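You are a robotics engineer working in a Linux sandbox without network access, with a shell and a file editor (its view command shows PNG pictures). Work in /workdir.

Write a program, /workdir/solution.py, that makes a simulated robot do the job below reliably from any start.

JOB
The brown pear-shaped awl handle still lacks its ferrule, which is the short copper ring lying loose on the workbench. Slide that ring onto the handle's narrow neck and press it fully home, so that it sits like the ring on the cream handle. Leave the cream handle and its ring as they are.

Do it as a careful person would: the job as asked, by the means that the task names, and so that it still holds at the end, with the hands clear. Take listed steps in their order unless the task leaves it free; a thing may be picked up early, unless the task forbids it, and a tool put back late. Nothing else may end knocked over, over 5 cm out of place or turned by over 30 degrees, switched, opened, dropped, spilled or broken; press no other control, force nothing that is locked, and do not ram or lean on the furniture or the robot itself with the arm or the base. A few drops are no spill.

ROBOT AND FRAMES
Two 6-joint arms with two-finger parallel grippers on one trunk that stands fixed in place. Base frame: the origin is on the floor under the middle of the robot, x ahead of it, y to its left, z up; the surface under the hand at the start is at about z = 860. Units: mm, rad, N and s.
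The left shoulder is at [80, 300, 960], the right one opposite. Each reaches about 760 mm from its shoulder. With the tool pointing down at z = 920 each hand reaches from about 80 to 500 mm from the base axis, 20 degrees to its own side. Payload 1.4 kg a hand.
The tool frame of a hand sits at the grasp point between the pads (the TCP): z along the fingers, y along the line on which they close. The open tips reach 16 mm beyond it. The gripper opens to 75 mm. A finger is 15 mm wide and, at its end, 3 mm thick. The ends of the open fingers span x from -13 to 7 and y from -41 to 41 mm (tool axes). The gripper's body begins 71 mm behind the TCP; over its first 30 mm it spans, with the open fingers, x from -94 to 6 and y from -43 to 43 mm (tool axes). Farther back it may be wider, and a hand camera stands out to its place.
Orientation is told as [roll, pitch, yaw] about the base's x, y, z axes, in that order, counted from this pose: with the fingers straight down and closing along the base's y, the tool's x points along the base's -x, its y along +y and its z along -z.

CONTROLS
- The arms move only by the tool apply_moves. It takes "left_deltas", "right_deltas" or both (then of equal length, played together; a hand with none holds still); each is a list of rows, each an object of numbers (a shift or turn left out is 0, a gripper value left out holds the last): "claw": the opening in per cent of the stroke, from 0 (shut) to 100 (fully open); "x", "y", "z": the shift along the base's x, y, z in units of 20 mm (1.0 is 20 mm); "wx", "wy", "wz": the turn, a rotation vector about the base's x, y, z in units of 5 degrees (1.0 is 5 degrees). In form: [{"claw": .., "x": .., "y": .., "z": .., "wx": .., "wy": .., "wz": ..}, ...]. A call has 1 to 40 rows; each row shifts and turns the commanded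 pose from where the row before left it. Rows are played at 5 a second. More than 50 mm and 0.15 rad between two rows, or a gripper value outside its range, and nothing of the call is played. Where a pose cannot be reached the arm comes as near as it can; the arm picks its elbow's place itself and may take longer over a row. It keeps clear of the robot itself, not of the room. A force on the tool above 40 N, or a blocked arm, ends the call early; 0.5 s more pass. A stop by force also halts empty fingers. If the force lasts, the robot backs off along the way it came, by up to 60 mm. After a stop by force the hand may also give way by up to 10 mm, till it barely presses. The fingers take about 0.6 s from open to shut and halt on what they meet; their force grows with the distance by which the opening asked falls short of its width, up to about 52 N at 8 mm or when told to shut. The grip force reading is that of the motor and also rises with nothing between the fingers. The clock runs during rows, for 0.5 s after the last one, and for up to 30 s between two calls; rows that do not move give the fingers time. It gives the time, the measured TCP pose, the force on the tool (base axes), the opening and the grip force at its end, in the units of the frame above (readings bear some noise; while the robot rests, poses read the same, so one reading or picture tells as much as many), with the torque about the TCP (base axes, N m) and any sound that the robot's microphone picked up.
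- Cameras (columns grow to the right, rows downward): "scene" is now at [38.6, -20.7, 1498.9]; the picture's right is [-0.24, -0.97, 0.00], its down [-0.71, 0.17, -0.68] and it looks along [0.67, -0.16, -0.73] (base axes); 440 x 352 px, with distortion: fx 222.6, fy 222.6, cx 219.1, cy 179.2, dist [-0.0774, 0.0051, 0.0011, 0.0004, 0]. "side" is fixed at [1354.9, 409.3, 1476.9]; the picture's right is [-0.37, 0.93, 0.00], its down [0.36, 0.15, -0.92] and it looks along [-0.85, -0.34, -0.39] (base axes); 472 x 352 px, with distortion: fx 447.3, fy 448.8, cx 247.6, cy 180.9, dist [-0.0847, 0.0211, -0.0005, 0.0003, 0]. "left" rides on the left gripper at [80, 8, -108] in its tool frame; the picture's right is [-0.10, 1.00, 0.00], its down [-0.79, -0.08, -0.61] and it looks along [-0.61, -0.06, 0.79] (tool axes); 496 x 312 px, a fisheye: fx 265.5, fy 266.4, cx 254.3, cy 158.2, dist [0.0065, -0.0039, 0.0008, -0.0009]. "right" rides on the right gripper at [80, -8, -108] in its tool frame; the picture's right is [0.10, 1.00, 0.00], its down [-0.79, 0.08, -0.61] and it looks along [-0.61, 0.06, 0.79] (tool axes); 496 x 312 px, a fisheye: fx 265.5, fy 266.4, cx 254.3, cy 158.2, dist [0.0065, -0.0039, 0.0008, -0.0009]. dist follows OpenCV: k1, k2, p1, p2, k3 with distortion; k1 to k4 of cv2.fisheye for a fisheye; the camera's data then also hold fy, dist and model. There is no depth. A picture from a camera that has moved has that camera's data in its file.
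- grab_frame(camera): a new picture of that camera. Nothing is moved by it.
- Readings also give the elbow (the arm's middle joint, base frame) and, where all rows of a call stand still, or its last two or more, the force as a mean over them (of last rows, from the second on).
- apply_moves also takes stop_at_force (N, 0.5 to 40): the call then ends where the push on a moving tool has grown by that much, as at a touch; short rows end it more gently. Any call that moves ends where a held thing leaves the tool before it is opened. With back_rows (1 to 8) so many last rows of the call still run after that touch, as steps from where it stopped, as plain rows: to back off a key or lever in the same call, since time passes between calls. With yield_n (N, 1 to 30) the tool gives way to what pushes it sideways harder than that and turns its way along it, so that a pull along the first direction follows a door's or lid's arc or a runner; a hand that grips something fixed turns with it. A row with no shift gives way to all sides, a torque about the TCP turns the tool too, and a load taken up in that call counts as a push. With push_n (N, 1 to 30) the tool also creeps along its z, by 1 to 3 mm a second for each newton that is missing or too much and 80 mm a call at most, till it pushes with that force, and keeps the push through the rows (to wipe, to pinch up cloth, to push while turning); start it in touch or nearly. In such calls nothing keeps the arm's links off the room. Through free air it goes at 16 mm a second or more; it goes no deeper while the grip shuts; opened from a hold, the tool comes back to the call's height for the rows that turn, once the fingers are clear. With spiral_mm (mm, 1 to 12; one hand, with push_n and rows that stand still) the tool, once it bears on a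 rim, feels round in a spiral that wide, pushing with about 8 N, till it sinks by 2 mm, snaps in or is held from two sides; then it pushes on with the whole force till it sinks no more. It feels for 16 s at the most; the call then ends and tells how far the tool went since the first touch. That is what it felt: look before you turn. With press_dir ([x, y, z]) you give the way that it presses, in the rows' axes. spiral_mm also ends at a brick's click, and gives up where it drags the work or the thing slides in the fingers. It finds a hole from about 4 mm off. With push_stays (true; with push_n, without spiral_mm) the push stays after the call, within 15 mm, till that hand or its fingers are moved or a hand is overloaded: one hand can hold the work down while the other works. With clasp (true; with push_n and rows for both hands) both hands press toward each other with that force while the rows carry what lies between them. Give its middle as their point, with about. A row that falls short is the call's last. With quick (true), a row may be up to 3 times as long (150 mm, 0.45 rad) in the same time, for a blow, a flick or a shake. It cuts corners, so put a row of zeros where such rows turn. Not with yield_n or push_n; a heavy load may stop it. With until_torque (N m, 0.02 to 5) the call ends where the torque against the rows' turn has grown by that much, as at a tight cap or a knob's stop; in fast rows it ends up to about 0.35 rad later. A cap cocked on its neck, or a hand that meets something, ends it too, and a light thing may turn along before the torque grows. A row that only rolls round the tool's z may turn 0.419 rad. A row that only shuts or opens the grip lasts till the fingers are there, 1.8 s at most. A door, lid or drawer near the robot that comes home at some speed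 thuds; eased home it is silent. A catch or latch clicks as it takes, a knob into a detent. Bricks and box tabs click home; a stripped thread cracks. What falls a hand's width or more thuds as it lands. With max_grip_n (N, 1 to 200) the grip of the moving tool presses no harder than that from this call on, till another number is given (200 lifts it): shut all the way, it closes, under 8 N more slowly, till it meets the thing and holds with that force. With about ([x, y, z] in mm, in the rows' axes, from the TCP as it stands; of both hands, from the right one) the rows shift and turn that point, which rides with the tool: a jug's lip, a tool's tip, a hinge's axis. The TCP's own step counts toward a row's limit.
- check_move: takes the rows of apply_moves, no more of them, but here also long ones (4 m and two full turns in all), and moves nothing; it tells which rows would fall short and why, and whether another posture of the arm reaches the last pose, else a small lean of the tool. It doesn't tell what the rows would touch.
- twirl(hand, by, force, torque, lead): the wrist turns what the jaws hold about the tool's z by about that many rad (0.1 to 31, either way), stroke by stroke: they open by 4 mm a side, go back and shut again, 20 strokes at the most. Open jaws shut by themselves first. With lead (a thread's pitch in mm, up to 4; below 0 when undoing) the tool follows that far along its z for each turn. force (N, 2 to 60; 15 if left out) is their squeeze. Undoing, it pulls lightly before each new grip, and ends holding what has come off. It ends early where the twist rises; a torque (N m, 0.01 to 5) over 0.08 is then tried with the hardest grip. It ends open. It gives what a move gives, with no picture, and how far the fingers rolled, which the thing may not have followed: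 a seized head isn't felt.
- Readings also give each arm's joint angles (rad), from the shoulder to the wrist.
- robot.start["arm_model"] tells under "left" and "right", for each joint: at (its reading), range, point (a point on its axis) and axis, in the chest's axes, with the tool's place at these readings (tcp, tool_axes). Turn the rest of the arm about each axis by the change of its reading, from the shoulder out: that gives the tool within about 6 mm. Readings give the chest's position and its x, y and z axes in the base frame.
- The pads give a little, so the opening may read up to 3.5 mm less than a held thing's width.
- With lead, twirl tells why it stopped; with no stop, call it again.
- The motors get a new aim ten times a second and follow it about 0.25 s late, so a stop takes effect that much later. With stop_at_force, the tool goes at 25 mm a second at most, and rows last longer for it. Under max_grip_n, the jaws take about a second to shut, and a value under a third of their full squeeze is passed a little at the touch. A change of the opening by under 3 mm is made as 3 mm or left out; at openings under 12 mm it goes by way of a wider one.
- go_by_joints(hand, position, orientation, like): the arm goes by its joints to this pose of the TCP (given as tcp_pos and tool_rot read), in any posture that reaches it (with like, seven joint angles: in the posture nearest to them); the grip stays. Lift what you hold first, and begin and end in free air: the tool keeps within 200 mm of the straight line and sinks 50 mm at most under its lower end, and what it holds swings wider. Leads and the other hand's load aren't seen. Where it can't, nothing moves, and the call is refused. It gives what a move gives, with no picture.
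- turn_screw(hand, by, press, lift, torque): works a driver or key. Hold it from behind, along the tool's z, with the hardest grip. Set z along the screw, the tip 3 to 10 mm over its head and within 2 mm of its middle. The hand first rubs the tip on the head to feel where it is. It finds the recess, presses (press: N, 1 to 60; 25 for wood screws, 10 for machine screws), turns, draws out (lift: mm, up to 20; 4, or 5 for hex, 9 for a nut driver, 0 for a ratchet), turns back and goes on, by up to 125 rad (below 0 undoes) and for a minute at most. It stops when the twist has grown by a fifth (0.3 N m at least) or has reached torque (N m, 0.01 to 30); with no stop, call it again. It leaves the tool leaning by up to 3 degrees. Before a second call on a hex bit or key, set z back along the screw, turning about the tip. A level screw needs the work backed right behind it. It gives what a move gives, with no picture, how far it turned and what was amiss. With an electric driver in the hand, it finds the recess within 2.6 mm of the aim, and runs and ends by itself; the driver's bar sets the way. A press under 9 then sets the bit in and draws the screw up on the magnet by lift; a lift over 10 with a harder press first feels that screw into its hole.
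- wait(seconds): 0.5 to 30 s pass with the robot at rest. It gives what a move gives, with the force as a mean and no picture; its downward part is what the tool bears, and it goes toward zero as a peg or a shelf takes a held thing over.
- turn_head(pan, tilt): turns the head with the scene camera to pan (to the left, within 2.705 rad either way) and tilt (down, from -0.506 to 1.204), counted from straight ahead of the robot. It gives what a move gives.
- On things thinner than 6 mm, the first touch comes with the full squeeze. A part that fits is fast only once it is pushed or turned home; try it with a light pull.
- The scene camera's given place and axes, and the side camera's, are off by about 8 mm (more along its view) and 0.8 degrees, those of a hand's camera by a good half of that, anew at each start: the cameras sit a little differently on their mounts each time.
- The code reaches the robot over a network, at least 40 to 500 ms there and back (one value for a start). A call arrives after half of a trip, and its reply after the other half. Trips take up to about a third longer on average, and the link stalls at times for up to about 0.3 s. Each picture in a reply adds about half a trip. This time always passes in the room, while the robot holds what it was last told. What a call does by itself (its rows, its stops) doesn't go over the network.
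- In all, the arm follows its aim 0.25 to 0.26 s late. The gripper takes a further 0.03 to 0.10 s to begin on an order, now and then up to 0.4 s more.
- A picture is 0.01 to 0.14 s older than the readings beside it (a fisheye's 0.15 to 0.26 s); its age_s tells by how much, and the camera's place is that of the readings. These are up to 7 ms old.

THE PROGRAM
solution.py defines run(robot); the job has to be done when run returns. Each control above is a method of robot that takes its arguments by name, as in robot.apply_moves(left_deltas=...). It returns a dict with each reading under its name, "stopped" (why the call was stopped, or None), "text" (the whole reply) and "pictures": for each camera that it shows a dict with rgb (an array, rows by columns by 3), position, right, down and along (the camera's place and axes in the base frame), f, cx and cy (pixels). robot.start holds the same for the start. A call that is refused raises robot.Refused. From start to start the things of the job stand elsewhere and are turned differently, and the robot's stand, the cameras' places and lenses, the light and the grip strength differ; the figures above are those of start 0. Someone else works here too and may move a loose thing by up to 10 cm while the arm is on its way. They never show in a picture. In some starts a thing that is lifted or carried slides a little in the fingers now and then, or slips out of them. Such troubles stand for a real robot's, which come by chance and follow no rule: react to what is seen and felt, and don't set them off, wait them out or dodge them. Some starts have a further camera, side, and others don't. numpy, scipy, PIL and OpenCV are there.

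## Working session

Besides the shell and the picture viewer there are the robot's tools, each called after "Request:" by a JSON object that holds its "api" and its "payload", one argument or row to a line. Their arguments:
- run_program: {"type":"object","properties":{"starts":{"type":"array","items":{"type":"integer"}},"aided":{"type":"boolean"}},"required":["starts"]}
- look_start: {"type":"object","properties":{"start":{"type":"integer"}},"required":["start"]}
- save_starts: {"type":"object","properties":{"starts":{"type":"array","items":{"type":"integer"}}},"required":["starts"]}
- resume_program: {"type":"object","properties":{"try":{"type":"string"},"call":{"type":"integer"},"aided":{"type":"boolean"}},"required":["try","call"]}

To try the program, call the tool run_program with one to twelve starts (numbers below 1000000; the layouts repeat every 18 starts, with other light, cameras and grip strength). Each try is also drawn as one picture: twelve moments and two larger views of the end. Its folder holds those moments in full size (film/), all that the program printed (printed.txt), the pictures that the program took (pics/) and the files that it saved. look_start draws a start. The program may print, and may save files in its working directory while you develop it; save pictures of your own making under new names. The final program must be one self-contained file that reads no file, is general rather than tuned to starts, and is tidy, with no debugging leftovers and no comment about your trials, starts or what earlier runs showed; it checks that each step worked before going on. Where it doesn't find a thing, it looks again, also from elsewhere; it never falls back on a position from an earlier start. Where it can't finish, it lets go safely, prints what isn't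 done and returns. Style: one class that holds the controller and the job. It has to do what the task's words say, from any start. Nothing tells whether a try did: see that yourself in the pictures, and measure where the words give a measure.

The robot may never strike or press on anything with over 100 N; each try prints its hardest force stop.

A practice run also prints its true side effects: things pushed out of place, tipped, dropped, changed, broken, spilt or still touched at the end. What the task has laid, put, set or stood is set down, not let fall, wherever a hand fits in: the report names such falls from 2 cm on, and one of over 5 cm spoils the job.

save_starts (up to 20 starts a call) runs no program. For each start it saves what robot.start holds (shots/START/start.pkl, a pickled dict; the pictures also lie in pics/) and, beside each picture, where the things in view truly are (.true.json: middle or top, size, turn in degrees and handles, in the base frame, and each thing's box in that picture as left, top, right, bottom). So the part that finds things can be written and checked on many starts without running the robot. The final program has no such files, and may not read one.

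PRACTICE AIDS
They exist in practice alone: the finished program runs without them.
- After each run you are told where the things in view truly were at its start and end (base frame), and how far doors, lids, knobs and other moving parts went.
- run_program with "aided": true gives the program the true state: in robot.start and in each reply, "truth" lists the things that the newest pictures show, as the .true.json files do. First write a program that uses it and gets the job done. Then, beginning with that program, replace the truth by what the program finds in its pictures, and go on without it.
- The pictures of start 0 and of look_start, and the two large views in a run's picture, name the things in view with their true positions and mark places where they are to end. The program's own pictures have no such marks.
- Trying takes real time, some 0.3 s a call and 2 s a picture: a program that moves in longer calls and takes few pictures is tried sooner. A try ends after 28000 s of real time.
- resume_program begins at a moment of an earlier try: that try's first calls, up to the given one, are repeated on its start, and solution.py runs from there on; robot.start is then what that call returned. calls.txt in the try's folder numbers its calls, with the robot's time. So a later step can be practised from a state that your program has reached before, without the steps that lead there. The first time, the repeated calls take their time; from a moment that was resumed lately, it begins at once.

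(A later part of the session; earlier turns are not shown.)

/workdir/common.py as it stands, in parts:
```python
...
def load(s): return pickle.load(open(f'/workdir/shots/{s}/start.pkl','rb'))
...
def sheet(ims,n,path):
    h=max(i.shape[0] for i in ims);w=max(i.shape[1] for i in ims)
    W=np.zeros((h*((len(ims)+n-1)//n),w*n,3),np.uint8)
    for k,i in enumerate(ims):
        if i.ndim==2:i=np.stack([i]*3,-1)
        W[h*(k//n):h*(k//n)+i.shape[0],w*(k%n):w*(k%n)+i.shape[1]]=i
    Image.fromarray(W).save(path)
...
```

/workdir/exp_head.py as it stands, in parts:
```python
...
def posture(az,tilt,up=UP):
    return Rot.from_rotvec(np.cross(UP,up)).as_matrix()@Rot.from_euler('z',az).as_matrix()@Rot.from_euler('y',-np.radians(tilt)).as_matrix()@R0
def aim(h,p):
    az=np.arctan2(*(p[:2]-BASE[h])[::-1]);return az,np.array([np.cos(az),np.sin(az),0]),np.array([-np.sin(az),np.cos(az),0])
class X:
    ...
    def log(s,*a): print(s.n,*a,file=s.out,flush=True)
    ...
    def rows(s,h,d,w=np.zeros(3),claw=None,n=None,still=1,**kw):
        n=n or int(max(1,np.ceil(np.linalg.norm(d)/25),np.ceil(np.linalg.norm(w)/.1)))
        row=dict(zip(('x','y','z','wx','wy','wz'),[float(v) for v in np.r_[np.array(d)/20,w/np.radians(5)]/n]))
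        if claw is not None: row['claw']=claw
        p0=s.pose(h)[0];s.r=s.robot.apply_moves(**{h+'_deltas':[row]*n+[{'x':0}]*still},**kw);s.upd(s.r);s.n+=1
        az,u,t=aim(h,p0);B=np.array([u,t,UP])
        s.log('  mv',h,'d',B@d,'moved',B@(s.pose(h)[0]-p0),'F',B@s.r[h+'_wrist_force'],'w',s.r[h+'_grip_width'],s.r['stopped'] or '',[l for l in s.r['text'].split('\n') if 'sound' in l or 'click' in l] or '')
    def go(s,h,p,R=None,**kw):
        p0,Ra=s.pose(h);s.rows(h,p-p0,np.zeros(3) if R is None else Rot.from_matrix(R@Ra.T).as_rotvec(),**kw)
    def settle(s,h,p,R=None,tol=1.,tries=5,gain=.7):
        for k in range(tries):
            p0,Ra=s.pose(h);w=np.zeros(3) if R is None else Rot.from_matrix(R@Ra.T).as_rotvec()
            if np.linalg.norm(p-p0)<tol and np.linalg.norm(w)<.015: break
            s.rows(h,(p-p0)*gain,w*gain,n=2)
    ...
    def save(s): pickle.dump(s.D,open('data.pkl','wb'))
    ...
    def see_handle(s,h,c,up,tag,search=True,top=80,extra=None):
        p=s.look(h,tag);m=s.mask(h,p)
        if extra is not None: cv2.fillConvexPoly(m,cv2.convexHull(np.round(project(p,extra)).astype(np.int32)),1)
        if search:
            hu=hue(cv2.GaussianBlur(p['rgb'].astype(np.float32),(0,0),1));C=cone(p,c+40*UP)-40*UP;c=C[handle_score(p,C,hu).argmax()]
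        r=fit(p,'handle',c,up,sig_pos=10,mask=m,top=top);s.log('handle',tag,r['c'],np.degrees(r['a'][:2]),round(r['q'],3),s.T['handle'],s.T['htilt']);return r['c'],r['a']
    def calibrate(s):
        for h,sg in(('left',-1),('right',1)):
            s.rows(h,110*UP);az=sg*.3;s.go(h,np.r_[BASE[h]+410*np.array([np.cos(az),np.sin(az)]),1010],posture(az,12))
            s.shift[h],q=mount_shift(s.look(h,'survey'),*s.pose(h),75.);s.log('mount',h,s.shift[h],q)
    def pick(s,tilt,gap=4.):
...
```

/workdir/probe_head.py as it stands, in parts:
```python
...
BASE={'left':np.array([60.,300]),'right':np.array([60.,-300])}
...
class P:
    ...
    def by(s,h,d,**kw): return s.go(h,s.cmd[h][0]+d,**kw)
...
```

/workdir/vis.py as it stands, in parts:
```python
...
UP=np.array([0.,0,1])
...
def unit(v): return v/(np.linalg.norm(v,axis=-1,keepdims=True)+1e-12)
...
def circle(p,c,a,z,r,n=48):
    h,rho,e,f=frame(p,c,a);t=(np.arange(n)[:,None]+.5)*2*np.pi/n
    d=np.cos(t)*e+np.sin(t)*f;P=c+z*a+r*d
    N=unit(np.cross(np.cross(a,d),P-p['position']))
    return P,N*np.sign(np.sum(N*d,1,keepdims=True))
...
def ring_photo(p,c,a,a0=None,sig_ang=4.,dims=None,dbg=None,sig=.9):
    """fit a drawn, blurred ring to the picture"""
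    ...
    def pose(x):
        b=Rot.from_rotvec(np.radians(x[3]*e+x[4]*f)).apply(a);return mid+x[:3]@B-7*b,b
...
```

Request:
{"api": "run_program", "payload": {
  "starts": [7],
  "aided": true
}}

```text
start 7: the program ran to its end; ended at 273 s after 250 calls; force stops 0; side effects: ferrule is still touched; picture: runs/011_start7/film.png
truly, at the start (base frame, mm): walnut awl handle middle [470.0, 42.0, 900.0], turned 167.0 degrees; caliper slider middle [606.0, -291.0, 864.0], slid to -0.0 (shut 0.0, open 120.0); sliding caliper middle [614.0, -230.0, 863.0], turned 90.0 degrees; copper ferrule middle [430.0, -50.0, 867.0], turned -90.0 degrees; half-inch copper pipe middle [665.0, -245.0, 868.0], turned -89.0 degrees; speed dial middle [582.0, 544.0, 967.0], turned to 0.0 degrees (shut 0.0, open 270.0); spindle gouge middle [761.0, 287.0, 877.0], turned -1.0 degrees; pencil middle [650.0, -80.0, 864.0], turned -5.0 degrees; steel awl shaft middle [719.0, -220.0, 862.0], turned 0.0 degrees; maple blank middle [650.0, 70.0, 880.0], turned 2.0 degrees; lathe switch middle [587.0, 592.0, 965.0], turned to -16.0 degrees (shut -16.0, open 16.0); parting tool middle [761.0, 219.0, 877.0], turned 1.0 degrees; roughing gouge middle [761.0, 355.0, 877.0], turned 2.0 degrees; steel awl shaft middle [770.0, -220.0, 862.0], turned -175.0 degrees; cherry blank middle [655.0, -5.0, 880.0], turned -3.0 degrees; round-nose scraper middle [761.0, 151.0, 877.0], turned -2.0 degrees
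truly, at the end (base frame, mm): walnut awl handle middle [470.0, 42.0, 900.0], turned 167.0 degrees; copper ferrule middle [470.0, 43.0, 948.0], turned -69.0 degrees; maple blank middle [650.0, 70.0, 880.0], turned 2.0 degrees; cherry blank middle [655.0, -5.0, 880.0], turned -3.0 degrees; pencil middle [650.0, -80.0, 864.0], turned -5.0 degrees; spindle gouge middle [761.0, 287.0, 877.0], turned -1.0 degrees; parting tool middle [761.0, 219.0, 877.0], turned 1.0 degrees; sliding caliper middle [614.0, -230.0, 863.0], turned 90.0 degrees; round-nose scraper middle [761.0, 151.0, 877.0], turned -2.0 degrees; copper ferrule middle [810.0, -10.0, 933.0], turned -90.0 degrees; maple awl handle middle [810.0, -10.0, 900.0], turned -90.0 degrees; half-inch copper pipe middle [665.0, -245.0, 868.0], turned -89.0 degrees; steel awl shaft middle [719.0, -220.0, 862.0], turned 0.0 degrees; caliper slider middle [606.0, -291.0, 864.0], slid to -0.0 (shut 0.0, open 120.0); roughing gouge middle [761.0, 355.0, 877.0], turned 2.0 degrees; speed dial middle [582.0, 544.0, 967.0], turned to 0.0 degrees (shut 0.0, open 270.0)
truly, parts that move: caliper slider slides from 0 (shut) to 120 (open) mm: -0 at the start, -0 to -0 on the way, -0 at the end; speed dial turns from 0 (shut) to 270 (open) degrees: 0 at the start, 0 to 0 on the way, 0 at the end; lathe switch turns from -16 (shut) to 16 (open) degrees: -16 at the start, -16 to -16 on the way, -16 at the end
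```

```bash
cd /workdir && grep -E "TAP|PRESS|held" runs/011_start7/log.txt | sed -E 's/ +/ /g; s/vis \[[^]]*\]//'
```

```text
29 held [ 5.7 0. 20.7] 30.30020974151658
43 TAP 0 pos [ -1.36 0.76 -18.9 ]  con [2.22 3.02 0. ] true [4.74 2.56 0. ] [470. 42. 900.] 2 0 F [8.5 0.2 3.2]
46 TAP 1 pos [ -3.38 -1.2 -18.7 ]  con [0.32 2.54 0. ] true [1.92 2.3 0. ] [470. 42. 900.] 2 0 F [7.71 0.34 2.7 ]
49 TAP 2 pos [ -4.96 -2.62 -17.9 ]  con [-0.11 1.87 0. ] true [0.51 2.18 0. ] [470. 42. 900.] 5 0 F [10.08 0.06 3.2 ]
52 TAP 3 pos [ -6.29 -4.38 -16.1 ]  con [-2.4 0.07 2. ] true [-1.41 -0.13 2. ] [470. 42. 900.] 5 0 F [ 5.97 -0.03 0.9 ]
55 TAP 4 pos [ -1.87 -5.32 -18.6 ]  con [-0.69 -1.36 0. ] true [ 2.94 -1.15 0. ] [471. 43. 900.] 3 2 F [7.75 0.7 3.7 ]
58 TAP 5 pos [ -2.51 -5.31 -18.8 ]  con [ 0.12 -0.9 0. ] true [ 2.18 -0.51 0. ] [471. 42. 900.] 4 1 F [1.68 1.07 1. ]
61 TAP 6 pos [ -0.44 -4.7 -18.2 ]  con [-1.13 -1.23 0. ] true [ 2.94 -1.15 0. ] [472. 44. 901.] 3 4 F [ 8.67 -0.07 3.6 ]
64 TAP 7 pos [ -4.04 -4.17 -18.5 ]  con [-0.95 -0.97 0. ] true [ 0.77 -0.64 0. ] [471. 42. 900.] 3 1 F [ 7.64 -0.52 2.5 ]
67 TAP 8 pos [ -2.99 -4.79 -18.6 ]  con [-0.62 -1.37 0. ] true [ 1.54 -1.28 0. ] [471. 43. 900.] 3 1 F [7.04 0.64 2.9 ]
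70 TAP 9 pos [ -3.32 -4.25 -18.3 ]  con [-3.44 -1.65 1. ] true [ 0.77 -0.64 1. ] [471. 43. 900.] 3 2 F [7.31 0.02 2.2 ]
73 TAP 10 pos [ -3.91 -4.02 -18.4 ]  con [-0.82 -1.42 0. ] true [ 0.77 -0.64 0. ] [471. 42. 900.] 3 1 F [ 6.24 -0.64 2.7 ]
76 TAP 11 pos [ -2.05 -4.13 -18.7 ]  con [ 2.14 -0.87 0. ] true [ 2.94 -1.15 0. ] [470. 42. 900.] 3 0 F [14.76 -0.72 3.7 ]
79 TAP 12 pos [ -3.28 -3.11 -18.7 ]  con [ 1.62 -1.37 0. ] true [ 2.18 -0.51 0. ] [470. 42. 900.] 3 0 F [ 7.17 -0.77 2.3 ]
82 TAP 13 pos [ -1.91 -3.34 -18.5 ]  con [-0.07 -0.89 0. ] true [ 2.18 -0.51 0. ] [471. 43. 900.] 3 2 F [ 6.56 -0.26 2.9 ]
85 TAP 14 pos [ -3.24 -3.53 -18.7 ]  con [ 0.13 -0.72 0. ] true [1.41 0.13 0. ] [471. 42. 900.] 3 0 F [ 7.46 -0.11 2.2 ]
88 TAP 15 pos [ -3.91 -2.46 -18.2 ]  con [-0.66 -0.55 0. ] true [ 0.77 -0.64 0. ] [471. 43. 900.] 3 1 F [ 6.43 -1.19 1.8 ]
91 TAP 16 pos [ -4.3 -2.78 -18.8 ]  con [-0.43 -0.47 0. ] true [ 0.77 -0.64 0. ] [470. 42. 900.] 3 0 F [ 7.04 -0.14 3.1 ]
94 TAP 17 pos [ -1.69 -2.61 -18.2 ]  con [ 1.75 -0.8 1. ] true [ 3.58 -0.39 1. ] [470. 42. 900.] 3 0 F [ 9.23 -0.8 2.8 ]
97 TAP 18 pos [ -3.3 -1.27 -18.7 ]  con [0.84 0.81 0. ] true [2.05 0.9 0. ] [470. 42. 900.] 3 0 F [ 8.48 -1.08 3. ]
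100 TAP 19 pos [ -4.92 -1.48 -18.1 ]  con [-1.61 0.52 1. ] true [0.64 0.77 1. ] [470. 42. 900.] 3 0 F [ 9.53 -0.91 2.7 ]
103 TAP 20 pos [ -4.93 -2.12 -18.3 ]  con [-0.24 0.57 0. ] true [0.64 0.77 0. ] [470. 42. 900.] 3 0 F [ 7.78 -0.5 1.3 ]
106 TAP 21 pos [ -4.06 -1.55 -18.6 ]  con [-0.19 0.64 0. ] true [0.64 0.77 0. ] [470. 42. 900.] 1 0 F [ 7.62 -0.23 1.8 ]
109 TAP 22 pos [ -4.57 -2.16 -18.5 ]  con [-0.75 0.67 0. ] true [0.64 0.77 0. ] [470. 42. 900.] 1 0 F [ 9.72 -0.68 3.1 ]
112 TAP 23 pos [ -4.79 -1.33 -17.9 ]  con [-0.37 0.82 0. ] true [0.64 0.77 0. ] [470. 42. 900.] 1 0 F [ 8.01 -0.7 1.6 ]
115 TAP 24 pos [ -5.05 -1.64 -17.7 ]  con [-1.64 0.98 1. ] true [0.64 0.77 1. ] [470. 42. 900.] 1 0 F [7.96 0.65 1.8 ]
118 TAP 25 pos [ -5.6 -1.83 -17.8 ]  con [-1.39 0.59 1. ] true [-0.13 1.41 1. ] [470. 42. 900.] 1 0 F [7.57 0.33 3.3 ]
121 TAP 26 pos [ -4.56 -1.52 -18.3 ]  con [-0.55 1.08 0. ] true [0.64 0.77 0. ] [470. 42. 900.] 1 0 F [ 4.43 -0.31 0.7 ]
124 TAP 27 pos [ -4.55 -1.66 -17.8 ]  con [-0.36 1.29 1. ] true [0.64 0.77 1. ] [470. 42. 900.] 0 0 F [7.25 0.73 1. ]
127 TAP 28 pos [ -5.11 -3.27 -18.5 ]  con [-0.99 1.11 0. ] true [-0.13 1.41 0. ] [470. 42. 900.] 0 0 F [ 0.14 0.79 -0.3 ]
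130 TAP 29 pos [ -4.34 -1.57 -18.5 ]  con [-0.87 0.68 0. ] true [0.64 0.77 0. ] [470. 42. 900.] 0 0 F [ 6.08 -0.52 0.4 ]
133 TAP 30 pos [ -3.72 -3.01 -18. ]  con [0.64 0.99 0. ] true [2.05 0.9 0. ] [470. 42. 900.] 0 0 F [ 8.44 -0.66 2.6 ]
136 TAP 31 pos [ -4.32 -3.42 -18.1 ]  con [-0.6 0.87 0. ] true [0.64 0.77 0. ] [470. 42. 900.] 0 0 F [8.3 0.11 3. ]
139 TAP 32 pos [ -4.21 -2.98 -17. ]  con [0.39 0.98 1. ] true [0.64 0.77 1. ] [470. 42. 900.] 0 0 F [ 6.35 -0.35 1.8 ]
142 TAP 33 pos [ -4.07 -3.75 -16.1 ]  con [0.8 0.38 2. ] true [1.41 0.13 2. ] [470. 42. 900.] 0 0 F [6.85 0.41 2.5 ]
145 TAP 34 pos [ -5.6 -3.39 -17.4 ]  con [-2.01 0.52 1. ] true [-0.77 0.64 1. ] [470. 42. 900.] 0 0 F [8.23 0.03 2.5 ]
148 TAP 35 pos [ -4.19 -3.26 -18.1 ]  con [0.22 0.38 0. ] true [0.64 0.77 0. ] [470. 42. 900.] 0 0 F [ 7.98 -0.27 3.1 ]
151 TAP 36 pos [ -8.44 -3.36 -17.8 ]  con [-5.27 0.54 1. ] true [-3.58 0.39 1. ] [470. 42. 900.] 0 0 F [ 8.48 -0.3 1.8 ]
154 TAP 37 pos [ -3.2 -3.95 -17.6 ]  con [0.92 0.12 1. ] true [1.41 0.13 1. ] [470. 42. 900.] 0 0 F [12.79 0.66 3.5 ]
157 TAP 38 pos [ -6.02 -4.99 -17.8 ]  con [-3.08 -0.84 1. ] true [-0.64 -0.77 1. ] [470. 42. 900.] 0 0 F [ 7.11 -0.07 1.2 ]
160 TAP 39 pos [ -5.48 -4.66 -17.1 ]  con [-2.12 -1.09 2. ] true [-0.64 -0.77 2. ] [470. 42. 900.] 0 0 F [ 1.08 -0.12 0.3 ]
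163 TAP 40 pos [ -2.76 -4.2 -14.6 ]  con [ 0.67 -0.92 4. ] true [ 2.18 -0.51 4. ] [470. 42. 900.] 0 0 F [7.59 0.05 3. ]
166 TAP 41 pos [ -4.13 -4.75 -18.3 ]  con [-0.55 -0.92 0. ] true [ 0.77 -0.64 0. ] [470. 42. 900.] 0 0 F [12.87 -0.19 4.8 ]
169 TAP 42 pos [ -2.36 -4.66 -18.6 ]  con [ 1.35 -0.92 0. ] true [ 2.94 -1.15 0. ] [470. 42. 900.] 0 0 F [8.51 0.06 2.9 ]
172 TAP 43 pos [ -2.85 -4.77 -18.5 ]  con [ 0.74 -0.91 0. ] true [ 2.18 -0.51 0. ] [471. 42. 900.] 0 0 F [ 8.36 -0.59 2.7 ]
175 TAP 44 pos [ -2.69 -4.9 -18.6 ]  con [ 1.25 -1. 0. ] true [ 2.18 -0.51 0. ] [471. 42. 900.] 0 0 F [7.07 0.36 2.3 ]
178 TAP 45 pos [ -4.31 -4.34 -18. ]  con [-0.96 -1.38 1. ] true [ 0.77 -0.64 1. ] [470. 42. 900.] 0 0 F [ 8.25 -0.11 2.3 ]
181 TAP 46 pos [ -4.04 -4.17 -18.2 ]  con [ 0.58 -0.95 0. ] true [ 1.54 -1.28 0. ] [470. 42. 900.] 0 0 F [ 9.85 -0.53 2.4 ]
184 TAP 47 pos [ -4.52 -4.29 -18.6 ]  con [-0.61 -1.44 0. ] true [ 0.77 -0.64 0. ] [470. 42. 900.] 0 0 F [7.41 0.46 2.2 ]
187 TAP 48 pos [ -4.88 -3.47 -18.4 ]  con [-1.14 -1.19 0. ] true [ 0.77 -0.64 0. ] [470. 42. 900.] 0 0 F [ 7.85 -0.43 1.9 ]
190 TAP 49 pos [ -6.23 -3.52 -18.4 ]  con [-1.83 -1.06 0. ] true [-0.64 -0.77 0. ] [470. 42. 900.] 0 0 F [10.38 0.58 3.3 ]
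193 TAP 50 pos [ -5.52 -3.45 -18.3 ]  con [-1.72 -1.03 0. ] true [-0.64 -0.77 0. ] [470. 42. 900.] 0 0 F [ 8.12 -0.26 2.1 ]
196 TAP 51 pos [ -4.65 -3.66 -18.3 ]  con [-0.78 -0.51 0. ] true [ 0.77 -0.64 0. ] [470. 42. 900.] 0 0 F [ 7.04 -0.14 1. ]
199 TAP 52 pos [ -3.68 -3.43 -18.3 ]  con [ 0.55 -0.79 0. ] true [ 1.54 -1.28 0. ] [470. 42. 900.] 0 0 F [8.09 0.02 1.9 ]
202 TAP 53 pos [ -3.23 -2.89 -18. ]  con [ 0.58 -0.89 0. ] true [ 2.18 -0.51 0. ] [470. 42. 900.] 0 0 F [ 8.57 -0.5 2.6 ]
205 TAP 54 pos [ -4.18 -3.4 -18.3 ]  con [-0.91 -0.69 0. ] true [ 0.77 -0.64 0. ] [470. 42. 900.] 0 0 F [6.88 0.12 1.8 ]
208 TAP 55 pos [ -3.01 -3.72 -17. ]  con [ 0.06 -1.28 2. ] true [ 2.18 -0.51 2. ] [470. 42. 900.] 0 0 F [ 7.25 -0.84 2.5 ]
211 TAP 56 pos [ -5.16 -3.49 -15.4 ]  con [-1.69 -0.89 3. ] true [ 0.13 -1.41 3. ] [470. 42. 900.] 0 0 F [ 8.32 -0.17 3. ]
214 TAP 57 pos [ -5.19 -2.43 -16.6 ]  con [-1.61 -0.63 2. ] true [ 0.77 -0.64 2. ] [470. 42. 900.] 0 0 F [10.01 -0.02 2.9 ]
217 TAP 58 pos [ -3.18 -2.67 -16.1 ]  con [ 1.68 -0.36 2. ] true [ 2.18 -0.51 2. ] [470. 42. 900.] 0 0 F [ 8.32 -0.17 2.1 ]
220 TAP 59 pos [ -5.02 -2.7 -18.2 ]  con [-0.42 -0.62 0. ] true [0. 0. 0.] [470. 42. 900.] 0 0 F [ 8.5 -0.58 2.9 ]
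223 TAP 60 pos [ -4.84 -2.33 -20.1 ]  con [-2.07 -0.34 -1. ] true [ 0. 0. -1.] [470. 42. 900.] 0 0 F [ 5.94 -0.53 0.4 ]
226 TAP 61 pos [ -3.6 -1.93 -18.4 ]  con [-0.45 -0.03 0. ] true [0.64 0.77 0. ] [471. 42. 900.] 0 0 F [ 5.88 -0.6 2. ]
229 TAP 62 pos [ -3.2 -2.39 -18.5 ]  con [-0.29 -0.06 0. ] true [1.41 0.13 0. ] [470. 42. 900.] 0 0 F [ 7.52 -0.67 1.6 ]
232 TAP 63 pos [ -4.27 -2.42 -17.5 ]  con [-0.71 0.11 1. ] true [1.41 0.13 1. ] [470. 42. 900.] 0 0 F [12.01 0.66 2.8 ]
235 TAP 64 pos [ -5.1 -3.42 -18.5 ]  con [-1.78 0.22 0. ] true [0. 0. 0.] [470. 42. 900.] 0 0 F [ 2.6 -0.47 0.7 ]
238 TAP 65 pos [ -4.75 -2.53 -17.5 ]  con [-0.56 0.05 1. ] true [0.64 0.77 1. ] [470. 42. 900.] 0 0 F [8.54 0.56 1.8 ]
241 TAP 66 pos [ -4.23 -2.06 -18.6 ]  con [-0.77 0.56 0. ] true [0.64 0.77 0. ] [470. 42. 900.] 0 0 F [ 8.35 -0.45 1.4 ]
244 TAP 67 pos [ -4.21 -1.42 -18.3 ]  con [-0.39 0.44 0. ] true [0.64 0.77 0. ] [470. 42. 900.] 0 0 F [ 6.07 -0.37 1.6 ]
247 TAP 68 pos [ -4.96 -1.84 -18.5 ]  con [-0.44 0.35 0. ] true [0.64 0.77 0. ] [470. 42. 900.] 0 0 F [7.66 0.12 1. ]
250 TAP 69 pos [ -4.85 -1.41 -17.3 ]  con [-0.52 0.62 1. ] true [0.64 0.77 1. ] [470. 42. 900.] 0 0 F [8.73 0.01 1.4 ]
```

```bash
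cd /workdir && cat > t_tap.py <<'EOF'
from common import *
from vis import *
import time
np.set_printoptions(suppress=True,precision=2,linewidth=200)
D=[x for x in pickle.load(open('runs/011_start7/data.pkl','rb')) if x['tag'].startswith('tap')];ims=[]
for k,x in enumerate(D):
    if k%3 and k not in(59,61,62,64): continue
    p=x['pic'];pos,R=x['pose'];b,ax=x['ring'];dbg={};t0=time.time()
    r=ring_photo(p,b,ax,dbg=dbg);B=x['B'];v=unit(r['c']-p['position'])
    e=r['c']-x['c']-80*x['a'];true=x['T']['ring']-x['T']['handle']-[0,0,47]
    print(k,'ring tool',R.T@(r['c']-pos),'axis',np.degrees(B@r['a'])[:2],round(r['q'],3),'h axis',np.degrees(B@x['a'])[:2],'con',B@(e-v*e[2]/v[2]),'true',B@true,x['T']['rtilt'],round(time.time()-t0,2))
    if len(ims)<12: ims.append(cv2.resize(dbg['im'][::-1,::-1],None,fx=4,fy=4,interpolation=cv2.INTER_NEAREST))
sheet(ims,3,'pics/a.png')
EOF
python3 t_tap.py
```

```text
0 ring tool [ 6.9  -0.3  17.87] axis [5.16 0.46] 0.932 h axis [ 3.21 -0.85] con [2.71 2.94 0.  ] true [4.74 2.56 0.  ] 2 0.13
3 ring tool [ 4.63  0.23 20.86] axis [ 5.57 -1.51] 0.923 h axis [ 3.69 -0.88] con [1.94 0.58 0.  ] true [-1.41 -0.13  2.  ] 5 0.13
6 ring tool [ 5.03  0.46 20.73] axis [ 5.17 -1.18] 0.934 h axis [ 7.13 -0.79] con [-0.1  -0.74  0.  ] true [ 2.94 -1.15  0.  ] 3 0.13
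9 ring tool [ 4.19  0.6  21.64] axis [ 3.85 -1.62] 0.933 h axis [ 5.23 -0.51] con [-0.42 -0.95  0.  ] true [ 0.77 -0.64  1.  ] 3 0.13
12 ring tool [ 4.95  0.77 21.2 ] axis [ 4.36 -1.75] 0.935 h axis [ 3.15 -0.75] con [ 2.38 -0.59  0.  ] true [ 2.18 -0.51  0.  ] 3 0.13
15 ring tool [ 4.47  0.48 21.55] axis [ 4.26 -1.92] 0.931 h axis [ 4.01 -0.93] con [ 0.54 -0.09  0.  ] true [ 0.77 -0.64  0.  ] 3 0.13
18 ring tool [ 4.04  0.59 22.46] axis [ 4.63 -2.2 ] 0.928 h axis [ 2.66 -0.85] con [1.93 1.32 0.  ] true [2.05 0.9  0.  ] 3 0.13
21 ring tool [ 4.71  0.81 21.32] axis [ 3.55 -2.52] 0.919 h axis [ 3.55 -0.91] con [0.83 1.44 0.  ] true [0.64 0.77 0.  ] 1 0.12
24 ring tool [ 3.73  0.67 22.43] axis [ 3.72 -2.54] 0.916 h axis [ 3.17 -1.  ] con [1.39 1.71 0.  ] true [0.64 0.77 1.  ] 1 0.12
27 ring tool [ 4.2   0.49 22.06] axis [ 2.9 -2.4] 0.903 h axis [ 2.57 -1.04] con [2.23 1.85 0.  ] true [0.64 0.77 1.  ] 0 0.12
30 ring tool [ 3.19  0.76 23.31] axis [ 2.57 -2.62] 0.909 h axis [ 3.03 -0.91] con [2.34 1.62 0.  ] true [2.05 0.9  0.  ] 0 0.13
33 ring tool [ 8.92  0.29 15.2 ] axis [ 5.04 -1.26] 0.884 h axis [ 2.76 -0.92] con [3.2  1.33 0.  ] true [1.41 0.13 2.  ] 0 0.13
36 ring tool [ 4.29  0.27 21.73] axis [ 2.94 -2.13] 0.908 h axis [ 3.43 -0.99] con [-2.56  0.9   0.  ] true [-3.58  0.39  1.  ] 0 0.13
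39 ring tool [ 4.    0.8  21.95] axis [ 3.93 -1.89] 0.919 h axis [ 2.77 -1.01] con [ 2.27 -0.09 -0.  ] true [-0.64 -0.77  2.  ] 0 0.13
42 ring tool [ 5.72  0.48 19.55] axis [ 2.57 -2.07] 0.91 h axis [ 4.31 -0.88] con [ 2.3  -0.31  0.  ] true [ 2.94 -1.15  0.  ] 0 0.14
45 ring tool [ 4.34  0.86 21.76] axis [ 2.32 -2.34] 0.91 h axis [ 3.86 -0.69] con [ 1.71 -0.42  0.  ] true [ 0.77 -0.64  1.  ] 0 0.13
48 ring tool [ 4.04  0.61 22.09] axis [ 2.58 -2.16] 0.903 h axis [ 3.69 -0.68] con [ 0.26 -0.62  0.  ] true [ 0.77 -0.64  0.  ] 0 0.13
51 ring tool [ 3.64  0.43 22.56] axis [ 2.56 -2.33] 0.906 h axis [ 3.22 -1.03] con [ 0.84 -0.15  0.  ] true [ 0.77 -0.64  0.  ] 0 0.13
54 ring tool [ 3.83  0.53 22.2 ] axis [ 3.23 -1.81] 0.919 h axis [ 3.43 -0.89] con [ 0.71 -0.21  0.  ] true [ 0.77 -0.64  0.  ] 0 0.13
57 ring tool [ 4.82  0.57 21.26] axis [ 2.94 -2.54] 0.908 h axis [ 3.18 -1.01] con [2.12 0.2  0.  ] true [ 0.77 -0.64  2.  ] 0 0.13
59 ring tool [ 4.16  0.79 21.95] axis [ 2.3  -2.15] 0.903 h axis [ 3.21 -0.82] con [0.92 0.15 0.  ] true [0. 0. 0.] 0 0.13
60 ring tool [ 4.45  0.61 21.36] axis [ 2.4  -1.89] 0.91 h axis [ 2.71 -1.03] con [-2.14  0.15  0.  ] true [ 0.  0. -1.] 0 0.13
61 ring tool [ 3.7   0.72 22.5 ] axis [ 2.22 -2.23] 0.907 h axis [ 3.55 -0.9 ] con [1.13 0.62 0.  ] true [0.64 0.77 0.  ] 0 0.13
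62 ring tool [ 4.26  0.65 21.6 ] axis [ 2.42 -1.84] 0.92 h axis [ 3.85 -0.8 ] con [1.17 0.58 0.  ] true [1.41 0.13 0.  ] 0 0.13
63 ring tool [ 4.12  0.77 22.37] axis [ 2.56 -2.63] 0.908 h axis [ 2.92 -0.93] con [1.75 0.93 0.  ] true [1.41 0.13 1.  ] 0 0.13
64 ring tool [ 4.17  0.47 21.76] axis [ 3.02 -1.7 ] 0.911 h axis [ 2.99 -0.8 ] con [-0.32  0.67  0.  ] true [0. 0. 0.] 0 0.13
66 ring tool [ 3.23  0.37 23.51] axis [ 4.06 -1.21] 0.911 h axis [ 2.83 -0.99] con [0.67 0.78 0.  ] true [0.64 0.77 0.  ] 0 0.13
69 ring tool [ 3.74  0.68 22.71] axis [ 2.71 -2.16] 0.891 h axis [ 2.6  -0.98] con [2.25 1.34 0.  ] true [0.64 0.77 1.  ] 0 0.12
```

View /workdir/pics/a.png

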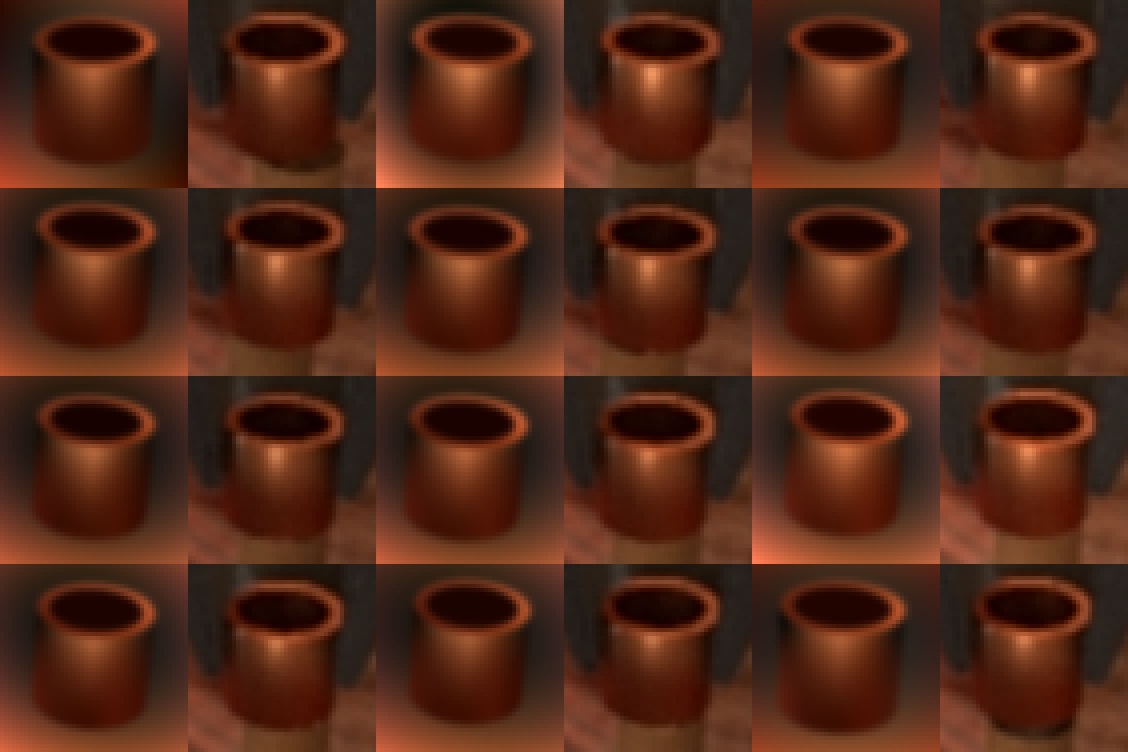

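```bash
cd /workdir && cat > exp6.py <<'EOF'
def run(robot):
    s=X(robot);s.calibrate();h='right';tilt=30
    up=s.pick(tilt,5.)
    np.set_printoptions(precision=2)
    c=s.T['handle']-40*UP;az,u,t=aim(h,c);B=np.array([u,t,UP])
    s.rows(h,85*UP)
    R=posture(az,tilt,up);s.go(h,c+115*UP-45*u-R@s.held,R)
    c,a=s.see_handle(h,c,up,'back');up=a
    def ring():
        pos,R=s.pose(h);return pos+R@s.held,R@s.axis
    def blob():
        b,x=ring();return np.vstack([circle(dict(position=b+[9,0,0]),b,x,z,10.,12)[0] for z in(-1,15)])
    def true(): return s.T['ring']-s.T['handle']-[0,0,47]
    def see(tag):
        nonlocal c,a,up
        c,a=s.see_handle(h,c,up,tag,False,extra=blob());up=unit(2*up+a);p=s.D[-1]['pic'];pos,R=s.pose(h)
        r=ring_photo(p,*ring());s.held=.6*s.held+.4*R.T@(r['c']-pos)
        e=ring()[0]-c-80*a;v=unit(ring()[0]-p['position']);e2=e-v*e[2]/v[2]
        s.D[-1].update(c=c,a=a,ring=ring(),e2=e2,B=B,pos=pos);return e,e2
    R=posture(az,tilt,up);R=Rot.from_rotvec(np.cross(R@s.axis,up)).as_matrix()@R
    p=c+(80+26)*up-R@s.held;s.go(h,p+3*UP,R);s.settle(h,p,R)
    V=35*UP;d=np.zeros(3);rng=np.random.default_rng(1);side=0;back=np.zeros(3)
    for k in range(45):
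        s.rows(h,V+d*[1,1,0]+back,n=3,still=0);s.rows(h,-V+d*[0,0,1],n=6);back=np.zeros(3)
        e,e2=see(f'tap{k}');z=true()[2];pos=s.pose(h)[0];msg=('TAP',k,'pos',B@(pos-p),'con',(B@e2)[:2],'z',z,s.T['rtilt'],s.T['htilt'])
        if -1<z<=1 and k>2:
            back=8*UP+3*u;s.rows(h,-back,n=3);f,f2=see(f'push{k}');msg+=('->',B@(s.pose(h)[0]-pos),'z',true()[2],s.T['htilt'],'CAPT' if true()[2]<-1 else '',(B@(f+0))[:2])
        s.log(*msg)
        if s.T['htilt']>10: break
        lat=e[:2]@t[:2]-rng.uniform(-.3,.3);d=-.7*lat*t
        if abs(lat)>.2 and np.sign(lat)!=side: d-=np.sign(lat)*1.2*t;side=np.sign(lat)
        d=d-u*((e2 if abs(z)<1 else e+1.*u)@u)*(.8 if k<3 else .35)*(z>=0)
        d[2]=-(z+1)*.8 if z>0 else 0.4 if z<0 else 0
    s.save()
EOF
cat vis.py exp_head.py exp6.py > solution.py
```

```text
(no output)
```

Request:
{"api": "run_program", "payload": {
  "starts": [7],
  "aided": true
}}

```text
start 7: the program ran to its end; ended at 64 s after 61 calls; force stops 0; side effects: ferrule is still touched; picture: runs/012_start7/film.png
truly, at the start (base frame, mm): walnut awl handle middle [470.0, 42.0, 900.0], turned 167.0 degrees; caliper slider middle [606.0, -291.0, 864.0], slid to -0.0 (shut 0.0, open 120.0); sliding caliper middle [614.0, -230.0, 863.0], turned 90.0 degrees; copper ferrule middle [430.0, -50.0, 867.0], turned -90.0 degrees; half-inch copper pipe middle [665.0, -245.0, 868.0], turned -89.0 degrees; speed dial middle [582.0, 544.0, 967.0], turned to 0.0 degrees (shut 0.0, open 270.0); spindle gouge middle [761.0, 287.0, 877.0], turned -1.0 degrees; pencil middle [650.0, -80.0, 864.0], turned -5.0 degrees; steel awl shaft middle [719.0, -220.0, 862.0], turned 0.0 degrees; maple blank middle [650.0, 70.0, 880.0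], turned 2.0 degrees; lathe switch middle [587.0, 592.0, 965.0], turned to -16.0 degrees (shut -16.0, open 16.0); parting tool middle [761.0, 219.0, 877.0], turned 1.0 degrees; roughing gouge middle [761.0, 355.0, 877.0], turned 2.0 degrees; steel awl shaft middle [770.0, -220.0, 862.0], turned -175.0 degrees; cherry blank middle [655.0, -5.0, 880.0], turned -3.0 degrees; round-nose scraper middle [761.0, 151.0, 877.0], turned -2.0 degrees
truly, at the end (base frame, mm): walnut awl handle middle [478.0, 47.0, 902.0], turned 167.0 degrees; copper ferrule middle [481.0, 50.0, 948.0], turned -84.0 degrees; maple blank middle [650.0, 70.0, 880.0], turned 2.0 degrees; cherry blank middle [655.0, -5.0, 880.0], turned -3.0 degrees; pencil middle [650.0, -80.0, 864.0], turned -5.0 degrees; round-nose scraper middle [761.0, 151.0, 877.0], turned -2.0 degrees; spindle gouge middle [761.0, 287.0, 877.0], turned -1.0 degrees; parting tool middle [761.0, 219.0, 877.0], turned 1.0 degrees; sliding caliper middle [614.0, -230.0, 863.0], turned 90.0 degrees; copper ferrule middle [810.0, -10.0, 933.0], turned -90.0 degrees; maple awl handle middle [810.0, -10.0, 900.0], turned -90.0 degrees; half-inch copper pipe middle [665.0, -245.0, 868.0], turned -89.0 degrees; steel awl shaft middle [719.0, -220.0, 862.0], turned 0.0 degrees; caliper slider middle [606.0, -291.0, 864.0], slid to -0.0 (shut 0.0, open 120.0); speed dial middle [582.0, 544.0, 967.0], turned to 0.0 degrees (shut 0.0, open 270.0); roughing gouge middle [761.0, 355.0, 877.0], turned 2.0 degrees
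truly, parts that move: caliper slider slides from 0 (shut) to 120 (open) mm: -0 at the start, -0 to -0 on the way, -0 at the end; speed dial turns from 0 (shut) to 270 (open) degrees: 0 at the start, 0 to 0 on the way, 0 at the end; lathe switch turns from -16 (shut) to 16 (open) degrees: -16 at the start, -16 to -16 on the way, -16 at the end
```

```bash
cd /workdir && grep -E "TAP|PRESS|held" runs/012_start7/log.txt | sed -E 's/ +/ /g; s/vis \[[^]]*\]//'
```

```text
26 held [ 1.6 0. 19.2] 29.169162699774528
40 TAP 0 pos [ 6.19 0.23 -20.63] con [5.85 2.38] z 0.0 2 6
43 TAP 1 pos [ 0.39 -0.79 -20.93] con [3.4 2.74] z 0.0 2 4
46 TAP 2 pos [ -0.75 -2.32 -21.33] con [-0.52 1.59] z 0.0 4 5
51 TAP 3 pos [ 2.22 -2.97 -21.63] con [-2.55 0.93] z 0.0 4 8 -> [ 2.66 -1.18 -0.8 ] z -1.0 10 [-3.16 0.5 ]
56 TAP 4 pos [ -1.13 -3.7 -21.43] con [-0.37 -1.24] z 0.0 4 4 -> [ 4.33 0.82 -0.2 ] z 1.0 8 [-0.61 -1.24]
61 TAP 5 pos [ 2.79 -2.28 -21.53] con [-1.66 0.87] z 0.0 4 8 -> [ 3.33 -0.69 -0.9 ] z -1.0 11 [-2.36 0.47]
```

```bash
cd /workdir && cat probe_head.py kin.py; python3 - <<'EOF'
from common import *
s=load(0);np.set_printoptions(suppress=True,precision=3,linewidth=200)
import pprint;pprint.pprint(s['arm_model']['right']);print(s.keys())
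EOF
```

```text
import numpy as np, time, pickle
from scipy.spatial.transform import Rotation as Rot
R0=np.diag([-1.,1,-1])
BASE={'left':np.array([60.,300]),'right':np.array([60.,-300])}
def pose(az,tilt):
    return Rot.from_euler('z',az).as_matrix()@Rot.from_euler('y',-np.radians(tilt)).as_matrix()@R0
def aim(h,p):
    az=np.arctan2(*(p[:2]-BASE[h])[::-1]);return az,np.array([np.cos(az),np.sin(az),0]),np.array([-np.sin(az),np.cos(az),0])
class P:
    def __init__(s,robot):
        s.robot=robot;s.r=st=robot.start;s.log=[]
        s.T={t['name']:np.array(t['centre']) for t in st.get('truth',[])[::-1]}
        s.cmd={h:[np.array(st[h+'_tcp_pos']),Rot.from_euler('xyz',st[h+'_tool_rot']).as_matrix()@R0] for h in BASE}
    def meas(s,h): return np.array(s.r[h+'_tcp_pos']),Rot.from_euler('xyz',s.r[h+'_tool_rot']).as_matrix()@R0
    def go(s,h,p,R=None,claw=None,n=None,still=0,tag='',**kw):
        p0,Ra=s.cmd[h];R=Ra if R is None else R;w=Rot.from_matrix(R@Ra.T).as_rotvec();d=p-p0
        n=n or int(max(1,np.ceil(np.linalg.norm(d)/25),np.ceil(np.linalg.norm(w)/.1)))
        row=dict(zip(('x','y','z','wx','wy','wz'),[float(v) for v in np.r_[d/20,w/np.radians(5)]/n]))
        if claw is not None: row['claw']=claw
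        m0=s.meas(h)[0]
        r=s.r=s.robot.apply_moves(**{h+'_deltas':[row]*n+[{'x':0}]*still},**kw)
        s.cmd[h]=[p,R];pm,Rm=s.meas(h)
        s.log.append((h,p,R,{k:v for k,v in r.items() if k not in('text','truth','pictures')}))
        print(tag,h,'t',r['t'],'d',np.round(d,1),'moved',np.round(pm-m0,1),'err',np.round(pm-p,1),np.round(np.degrees(Rot.from_matrix(Rm@R.T).as_rotvec()),1),'F',r[h+'_wrist_force'],r[h+'_grip_width'],r['stopped'] or '')
        return r
    def by(s,h,d,**kw): return s.go(h,s.cmd[h][0]+d,**kw)
    def pic(s,c):
        g=s.robot.grab_frame(camera=c);s.truth=g.get('truth');return g['pictures'][c]
    def save(s): pickle.dump(s.log,open('log.pkl','wb'))
class Arm:
    def __init__(s,st,h):
        m=st['arm_model'][h];s.idx=[0,1,3,4,5,6];s.at=np.array(m['at'])[s.idx];c=np.array(st['chest position'])
        s.ax=np.array(m['axis'])[s.idx];s.ax/=np.linalg.norm(s.ax,axis=1)[:,None];s.pt=np.array(m['point'])[s.idx]+c
        s.tcp=np.array(m['tcp'])+c;s.R=Rot.from_matrix(np.array(m['tool_axes']).T).as_matrix()
    def fk(s,q):
        R=np.eye(3);t=np.zeros(3);A=[];Pp=[]
        for a,p,d in zip(s.ax,s.pt,q-s.at):
            A.append(R@a);Pp.append(R@p+t)
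            r=Rot.from_rotvec(a*d).as_matrix();t=t+R@(p-r@p);R=R@r
        x=R@s.tcp+t;A=np.array(A)
        return x,R@s.R,np.vstack([np.cross(A,x-np.array(Pp)).T,A.T])
    def ik(s,p,R,q):
        q=np.array(q,float)
        for k in range(30):
            x,Q,J=s.fk(q);q+=np.clip(np.linalg.solve(J,np.r_[p-x,Rot.from_matrix(R@Q.T).as_rotvec()]),-.3,.3)
        return q
from common import *
from scipy.spatial.transform import Rotation as Rot
from scipy.optimize import least_squares
st=load(0); AM=st['arm_model']; CH=np.array(st['chest position'])
def fk(h,q,pts=False):
    m=AM[h];R=np.eye(3);t=np.zeros(3);P=[]
    for i in range(7):
        a=np.array(m['axis'][i]);p=np.array(m['point'][i])
        P.append(R@p+t+CH)
        if np.linalg.norm(a)<.5: continue
        r=Rot.from_rotvec(a/np.linalg.norm(a)*(q[i]-m['at'][i])).as_matrix()
        t=t+R@(p-r@p);R=R@r
    out=R@np.array(m['tcp'])+t+CH, R@np.array(m['tool_axes']).T
    return out+(P,) if pts else out
R0=np.diag([-1.,1,-1])
def pose(az,tilt,above=False):
    R=Rot.from_euler('z',az).as_matrix()@Rot.from_euler('y',-tilt).as_matrix()@R0
    return R@np.diag([-1.,-1,1]) if above else R
def ik(h,p,R,q0=None):
    m=AM[h];idx=[0,1,3,4,5,6];rg=np.array(m['range'])[idx]
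    q=np.array(m['at'] if q0 is None else q0,float)
    def f(x):
        q[idx]=x;a,b=fk(h,q)
        return np.r_[a-p,200*Rot.from_matrix(b@R.T).as_rotvec()]
    r=least_squares(f,np.clip(q[idx],rg[:,0]+1e-4,rg[:,1]-1e-4),bounds=(rg[:,0],rg[:,1]))
    q[idx]=r.x
    return q.copy(),np.linalg.norm(r.fun)
if __name__=='__main__':
    print(np.round(np.array(AM['right']['tool_axes']),2))
    for z in(868,905,945):
      for tilt in(0,15,25,30,35,40,45,50,60,70,80):
        best=0;row=[]
        for r in range(400,780,10):
            q,e=ik('right',np.array([60+r,-300,z]),pose(0,np.radians(tilt)))
            if e<.5: best=r;row.append((r,np.round(q[[1,3,4]],2)))
        print(z,tilt,best,row[0] if row else None,row[-3] if len(row)>2 else None)
{'at': [-0.00471, 0.46461, 0.0, 1.62769, 1.04598, 1.56364, -0.00768],
 'axis': [[0.0, 0.0, 1.0],
          [0.0047, 1.0, 0.0],
          [0.0, 0.0, 0.0],
          [0.0047, 1.0, 0.0],
          [0.0047, 1.0, 0.0],
          [-1.0, 0.0047, -0.0033],
          [0.0033, 0.0072, -1.0]],
 'point': [[60.0, -300.0, -40.9],
           [80.0, -300.1, 0.0],
           [80.0, -300.1, 0.0],
           [198.3, -300.6, 236.0],
           [440.6, -301.7, 166.0],
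           [480.3, -302.0, 92.1],
           [441.0, -301.5, 56.7]],
 'range': [[-2.58309, 3.01942],
           [-1.53589, 2.05949],
           [0.0, 0.0],
           [0.03491, 3.05433],
           [-1.53589, 1.53589],
           [0.03491, 3.10669],
           [-2.05949, 2.05949]],
 'slides': [False, False, False, False, False, False, False],
 'tcp': [397.4, -300.7, -74.5],
 'tool_axes': [[-1.0, -0.0029, -0.0034],
               [-0.003, 1.0, 0.0071],
               [0.0033, 0.0072, -1.0]]}
dict_keys(['stopped', 'text', 't', 'left_tcp_pos', 'left_tool_rot', 'left_wrist_force', 'left_moment', 'left_grip_width', 'left_finger_force', 'left_joint angles', 'left_elbow', 'right_tcp_pos', 'right_tool_rot', 'right_wrist_force', 'right_moment', 'right_grip_width', 'right_finger_force', 'right_joint angles', 'right_elbow', 'chest position', 'chest axes', 'head pan, tilt', 'pictures', 'arm_model'])
```

```bash
cd /workdir && cat > exp7.py <<'EOF'
def run(robot):
    s=P(robot);rng=np.random.default_rng(0);import builtins
    globals()['print']=lambda *a:None
    for h,c,tilt in(('right',np.array([480,-150,1000.]),25),('left',np.array([600,100,1000.]),55)):
        az,u,t=aim(h,c);s.by(h,np.array([0,0,130.]));R=pose(az,tilt);s.go(h,c,R,still=1)
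        for k in range(70):
            m=rng.choice([4,12,25]);Q=Rot.from_rotvec(rng.normal(size=3)*m/400).as_matrix()@R
            s.go(h,c+rng.uniform(-1,1,3)*m,Q,n=int(rng.choice([3,6])),still=1)
        s.go(h,np.r_[BASE[h]+[340,0],1000],pose(0,0))
    s.save()
EOF
cat probe_head.py exp7.py > solution.py
```

```text
(no output)
```

Request:
{"api": "run_program", "payload": {
  "starts": [7,24],
  "aided": true
}}

```text
start 7: the program ran to its end; ended at 255 s after 146 calls; force stops 0; side effects: none; picture: runs/013_start7/film.png
truly, at the start (base frame, mm): walnut awl handle middle [470.0, 42.0, 900.0], turned 167.0 degrees; caliper slider middle [606.0, -291.0, 864.0], slid to -0.0 (shut 0.0, open 120.0); sliding caliper middle [614.0, -230.0, 863.0], turned 90.0 degrees; copper ferrule middle [430.0, -50.0, 867.0], turned -90.0 degrees; half-inch copper pipe middle [665.0, -245.0, 868.0], turned -89.0 degrees; speed dial middle [582.0, 544.0, 967.0], turned to 0.0 degrees (shut 0.0, open 270.0); spindle gouge middle [761.0, 287.0, 877.0], turned -1.0 degrees; pencil middle [650.0, -80.0, 864.0], turned -5.0 degrees; steel awl shaft middle [719.0, -220.0, 862.0], turned 0.0 degrees; maple blank middle [650.0, 70.0, 880.0], turned 2.0 degrees; lathe switch middle [587.0, 592.0, 965.0], turned to -16.0 degrees (shut -16.0, open 16.0); parting tool middle [761.0, 219.0, 877.0], turned 1.0 degrees; roughing gouge middle [761.0, 355.0, 877.0], turned 2.0 degrees; steel awl shaft middle [770.0, -220.0, 862.0], turned -175.0 degrees; cherry blank middle [655.0, -5.0, 880.0], turned -3.0 degrees; round-nose scraper middle [761.0, 151.0, 877.0], turned -2.0 degrees
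truly, at the end (base frame, mm): walnut awl handle middle [470.0, 42.0, 900.0], turned 167.0 degrees; caliper slider middle [606.0, -291.0, 864.0], slid to -0.0 (shut 0.0, open 120.0); sliding caliper middle [614.0, -230.0, 863.0], turned 90.0 degrees; copper ferrule middle [430.0, -50.0, 867.0], turned -90.0 degrees; half-inch copper pipe middle [665.0, -245.0, 868.0], turned -89.0 degrees; speed dial middle [582.0, 544.0, 967.0], turned to 0.0 degrees (shut 0.0, open 270.0); spindle gouge middle [761.0, 287.0, 877.0], turned -1.0 degrees; lathe switch middle [587.0, 592.0, 965.0], turned to -16.0 degrees (shut -16.0, open 16.0); pencil middle [650.0, -80.0, 864.0], turned -5.0 degrees; steel awl shaft middle [719.0, -220.0, 862.0], turned 0.0 degrees; maple blank middle [650.0, 70.0, 880.0], turned 2.0 degrees; parting tool middle [761.0, 219.0, 877.0], turned 1.0 degrees; roughing gouge middle [761.0, 355.0, 877.0], turned 2.0 degrees; steel awl shaft middle [770.0, -220.0, 862.0], turned -175.0 degrees; cherry blank middle [655.0, -5.0, 880.0], turned -3.0 degrees; round-nose scraper middle [761.0, 151.0, 877.0], turned -2.0 degrees
truly, parts that move: caliper slider slides from 0 (shut) to 120 (open) mm: -0 at the start, -0 to -0 on the way, -0 at the end; speed dial turns from 0 (shut) to 270 (open) degrees: 0 at the start, 0 to 0 on the way, 0 at the end; lathe switch turns from -16 (shut) to 16 (open) degrees: -16 at the start, -16 to -16 on the way, -16 at the end

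start 24: the program ran to its end; ended at 272 s after 146 calls; force stops 0; side effects: none; picture: runs/013_start24/film.png
truly, at the start (base frame, mm): walnut awl handle middle [527.0, 64.0, 900.0], turned 6.0 degrees; caliper slider middle [505.0, -351.0, 864.0], slid to -0.0 (shut 0.0, open 120.0); sliding caliper middle [554.0, -314.0, 863.0], turned 45.0 degrees; half-inch copper pipe middle [580.0, -361.0, 868.0], turned -134.0 degrees; copper ferrule middle [552.0, -57.0, 867.0], turned -135.0 degrees; pencil middle [686.0, -233.0, 864.0], turned -50.0 degrees; steel awl shaft middle [672.0, -417.0, 862.0], turned 140.0 degrees; paint brush middle [583.0, -548.0, 868.0], turned -45.0 degrees; cherry blank middle [742.0, -184.0, 880.0], turned -48.0 degrees; wooden mallet middle [781.0, -477.0, 890.0], turned -135.0 degrees; maple blank middle [792.0, -127.0, 880.0], turned -43.0 degrees
truly, at the end (base frame, mm): walnut awl handle middle [527.0, 64.0, 900.0], turned 6.0 degrees; caliper slider middle [505.0, -351.0, 864.0], slid to -0.0 (shut 0.0, open 120.0); sliding caliper middle [554.0, -314.0, 863.0], turned 45.0 degrees; half-inch copper pipe middle [580.0, -361.0, 868.0], turned -134.0 degrees; steel awl shaft middle [636.0, -381.0, 862.0], turned -45.0 degrees; copper ferrule middle [552.0, -57.0, 867.0], turned -135.0 degrees; pencil middle [686.0, -233.0, 864.0], turned -50.0 degrees; steel awl shaft middle [672.0, -417.0, 862.0], turned 140.0 degrees; paint brush middle [583.0, -548.0, 868.0], turned -45.0 degrees; cherry blank middle [742.0, -184.0, 880.0], turned -48.0 degrees; wooden mallet middle [781.0, -477.0, 890.0], turned -135.0 degrees; maple blank middle [792.0, -127.0, 880.0], turned -43.0 degrees
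truly, parts that move: caliper slider slides from 0 (shut) to 120 (open) mm: -0 at the start, -0 to -0 on the way, -0 at the end
```

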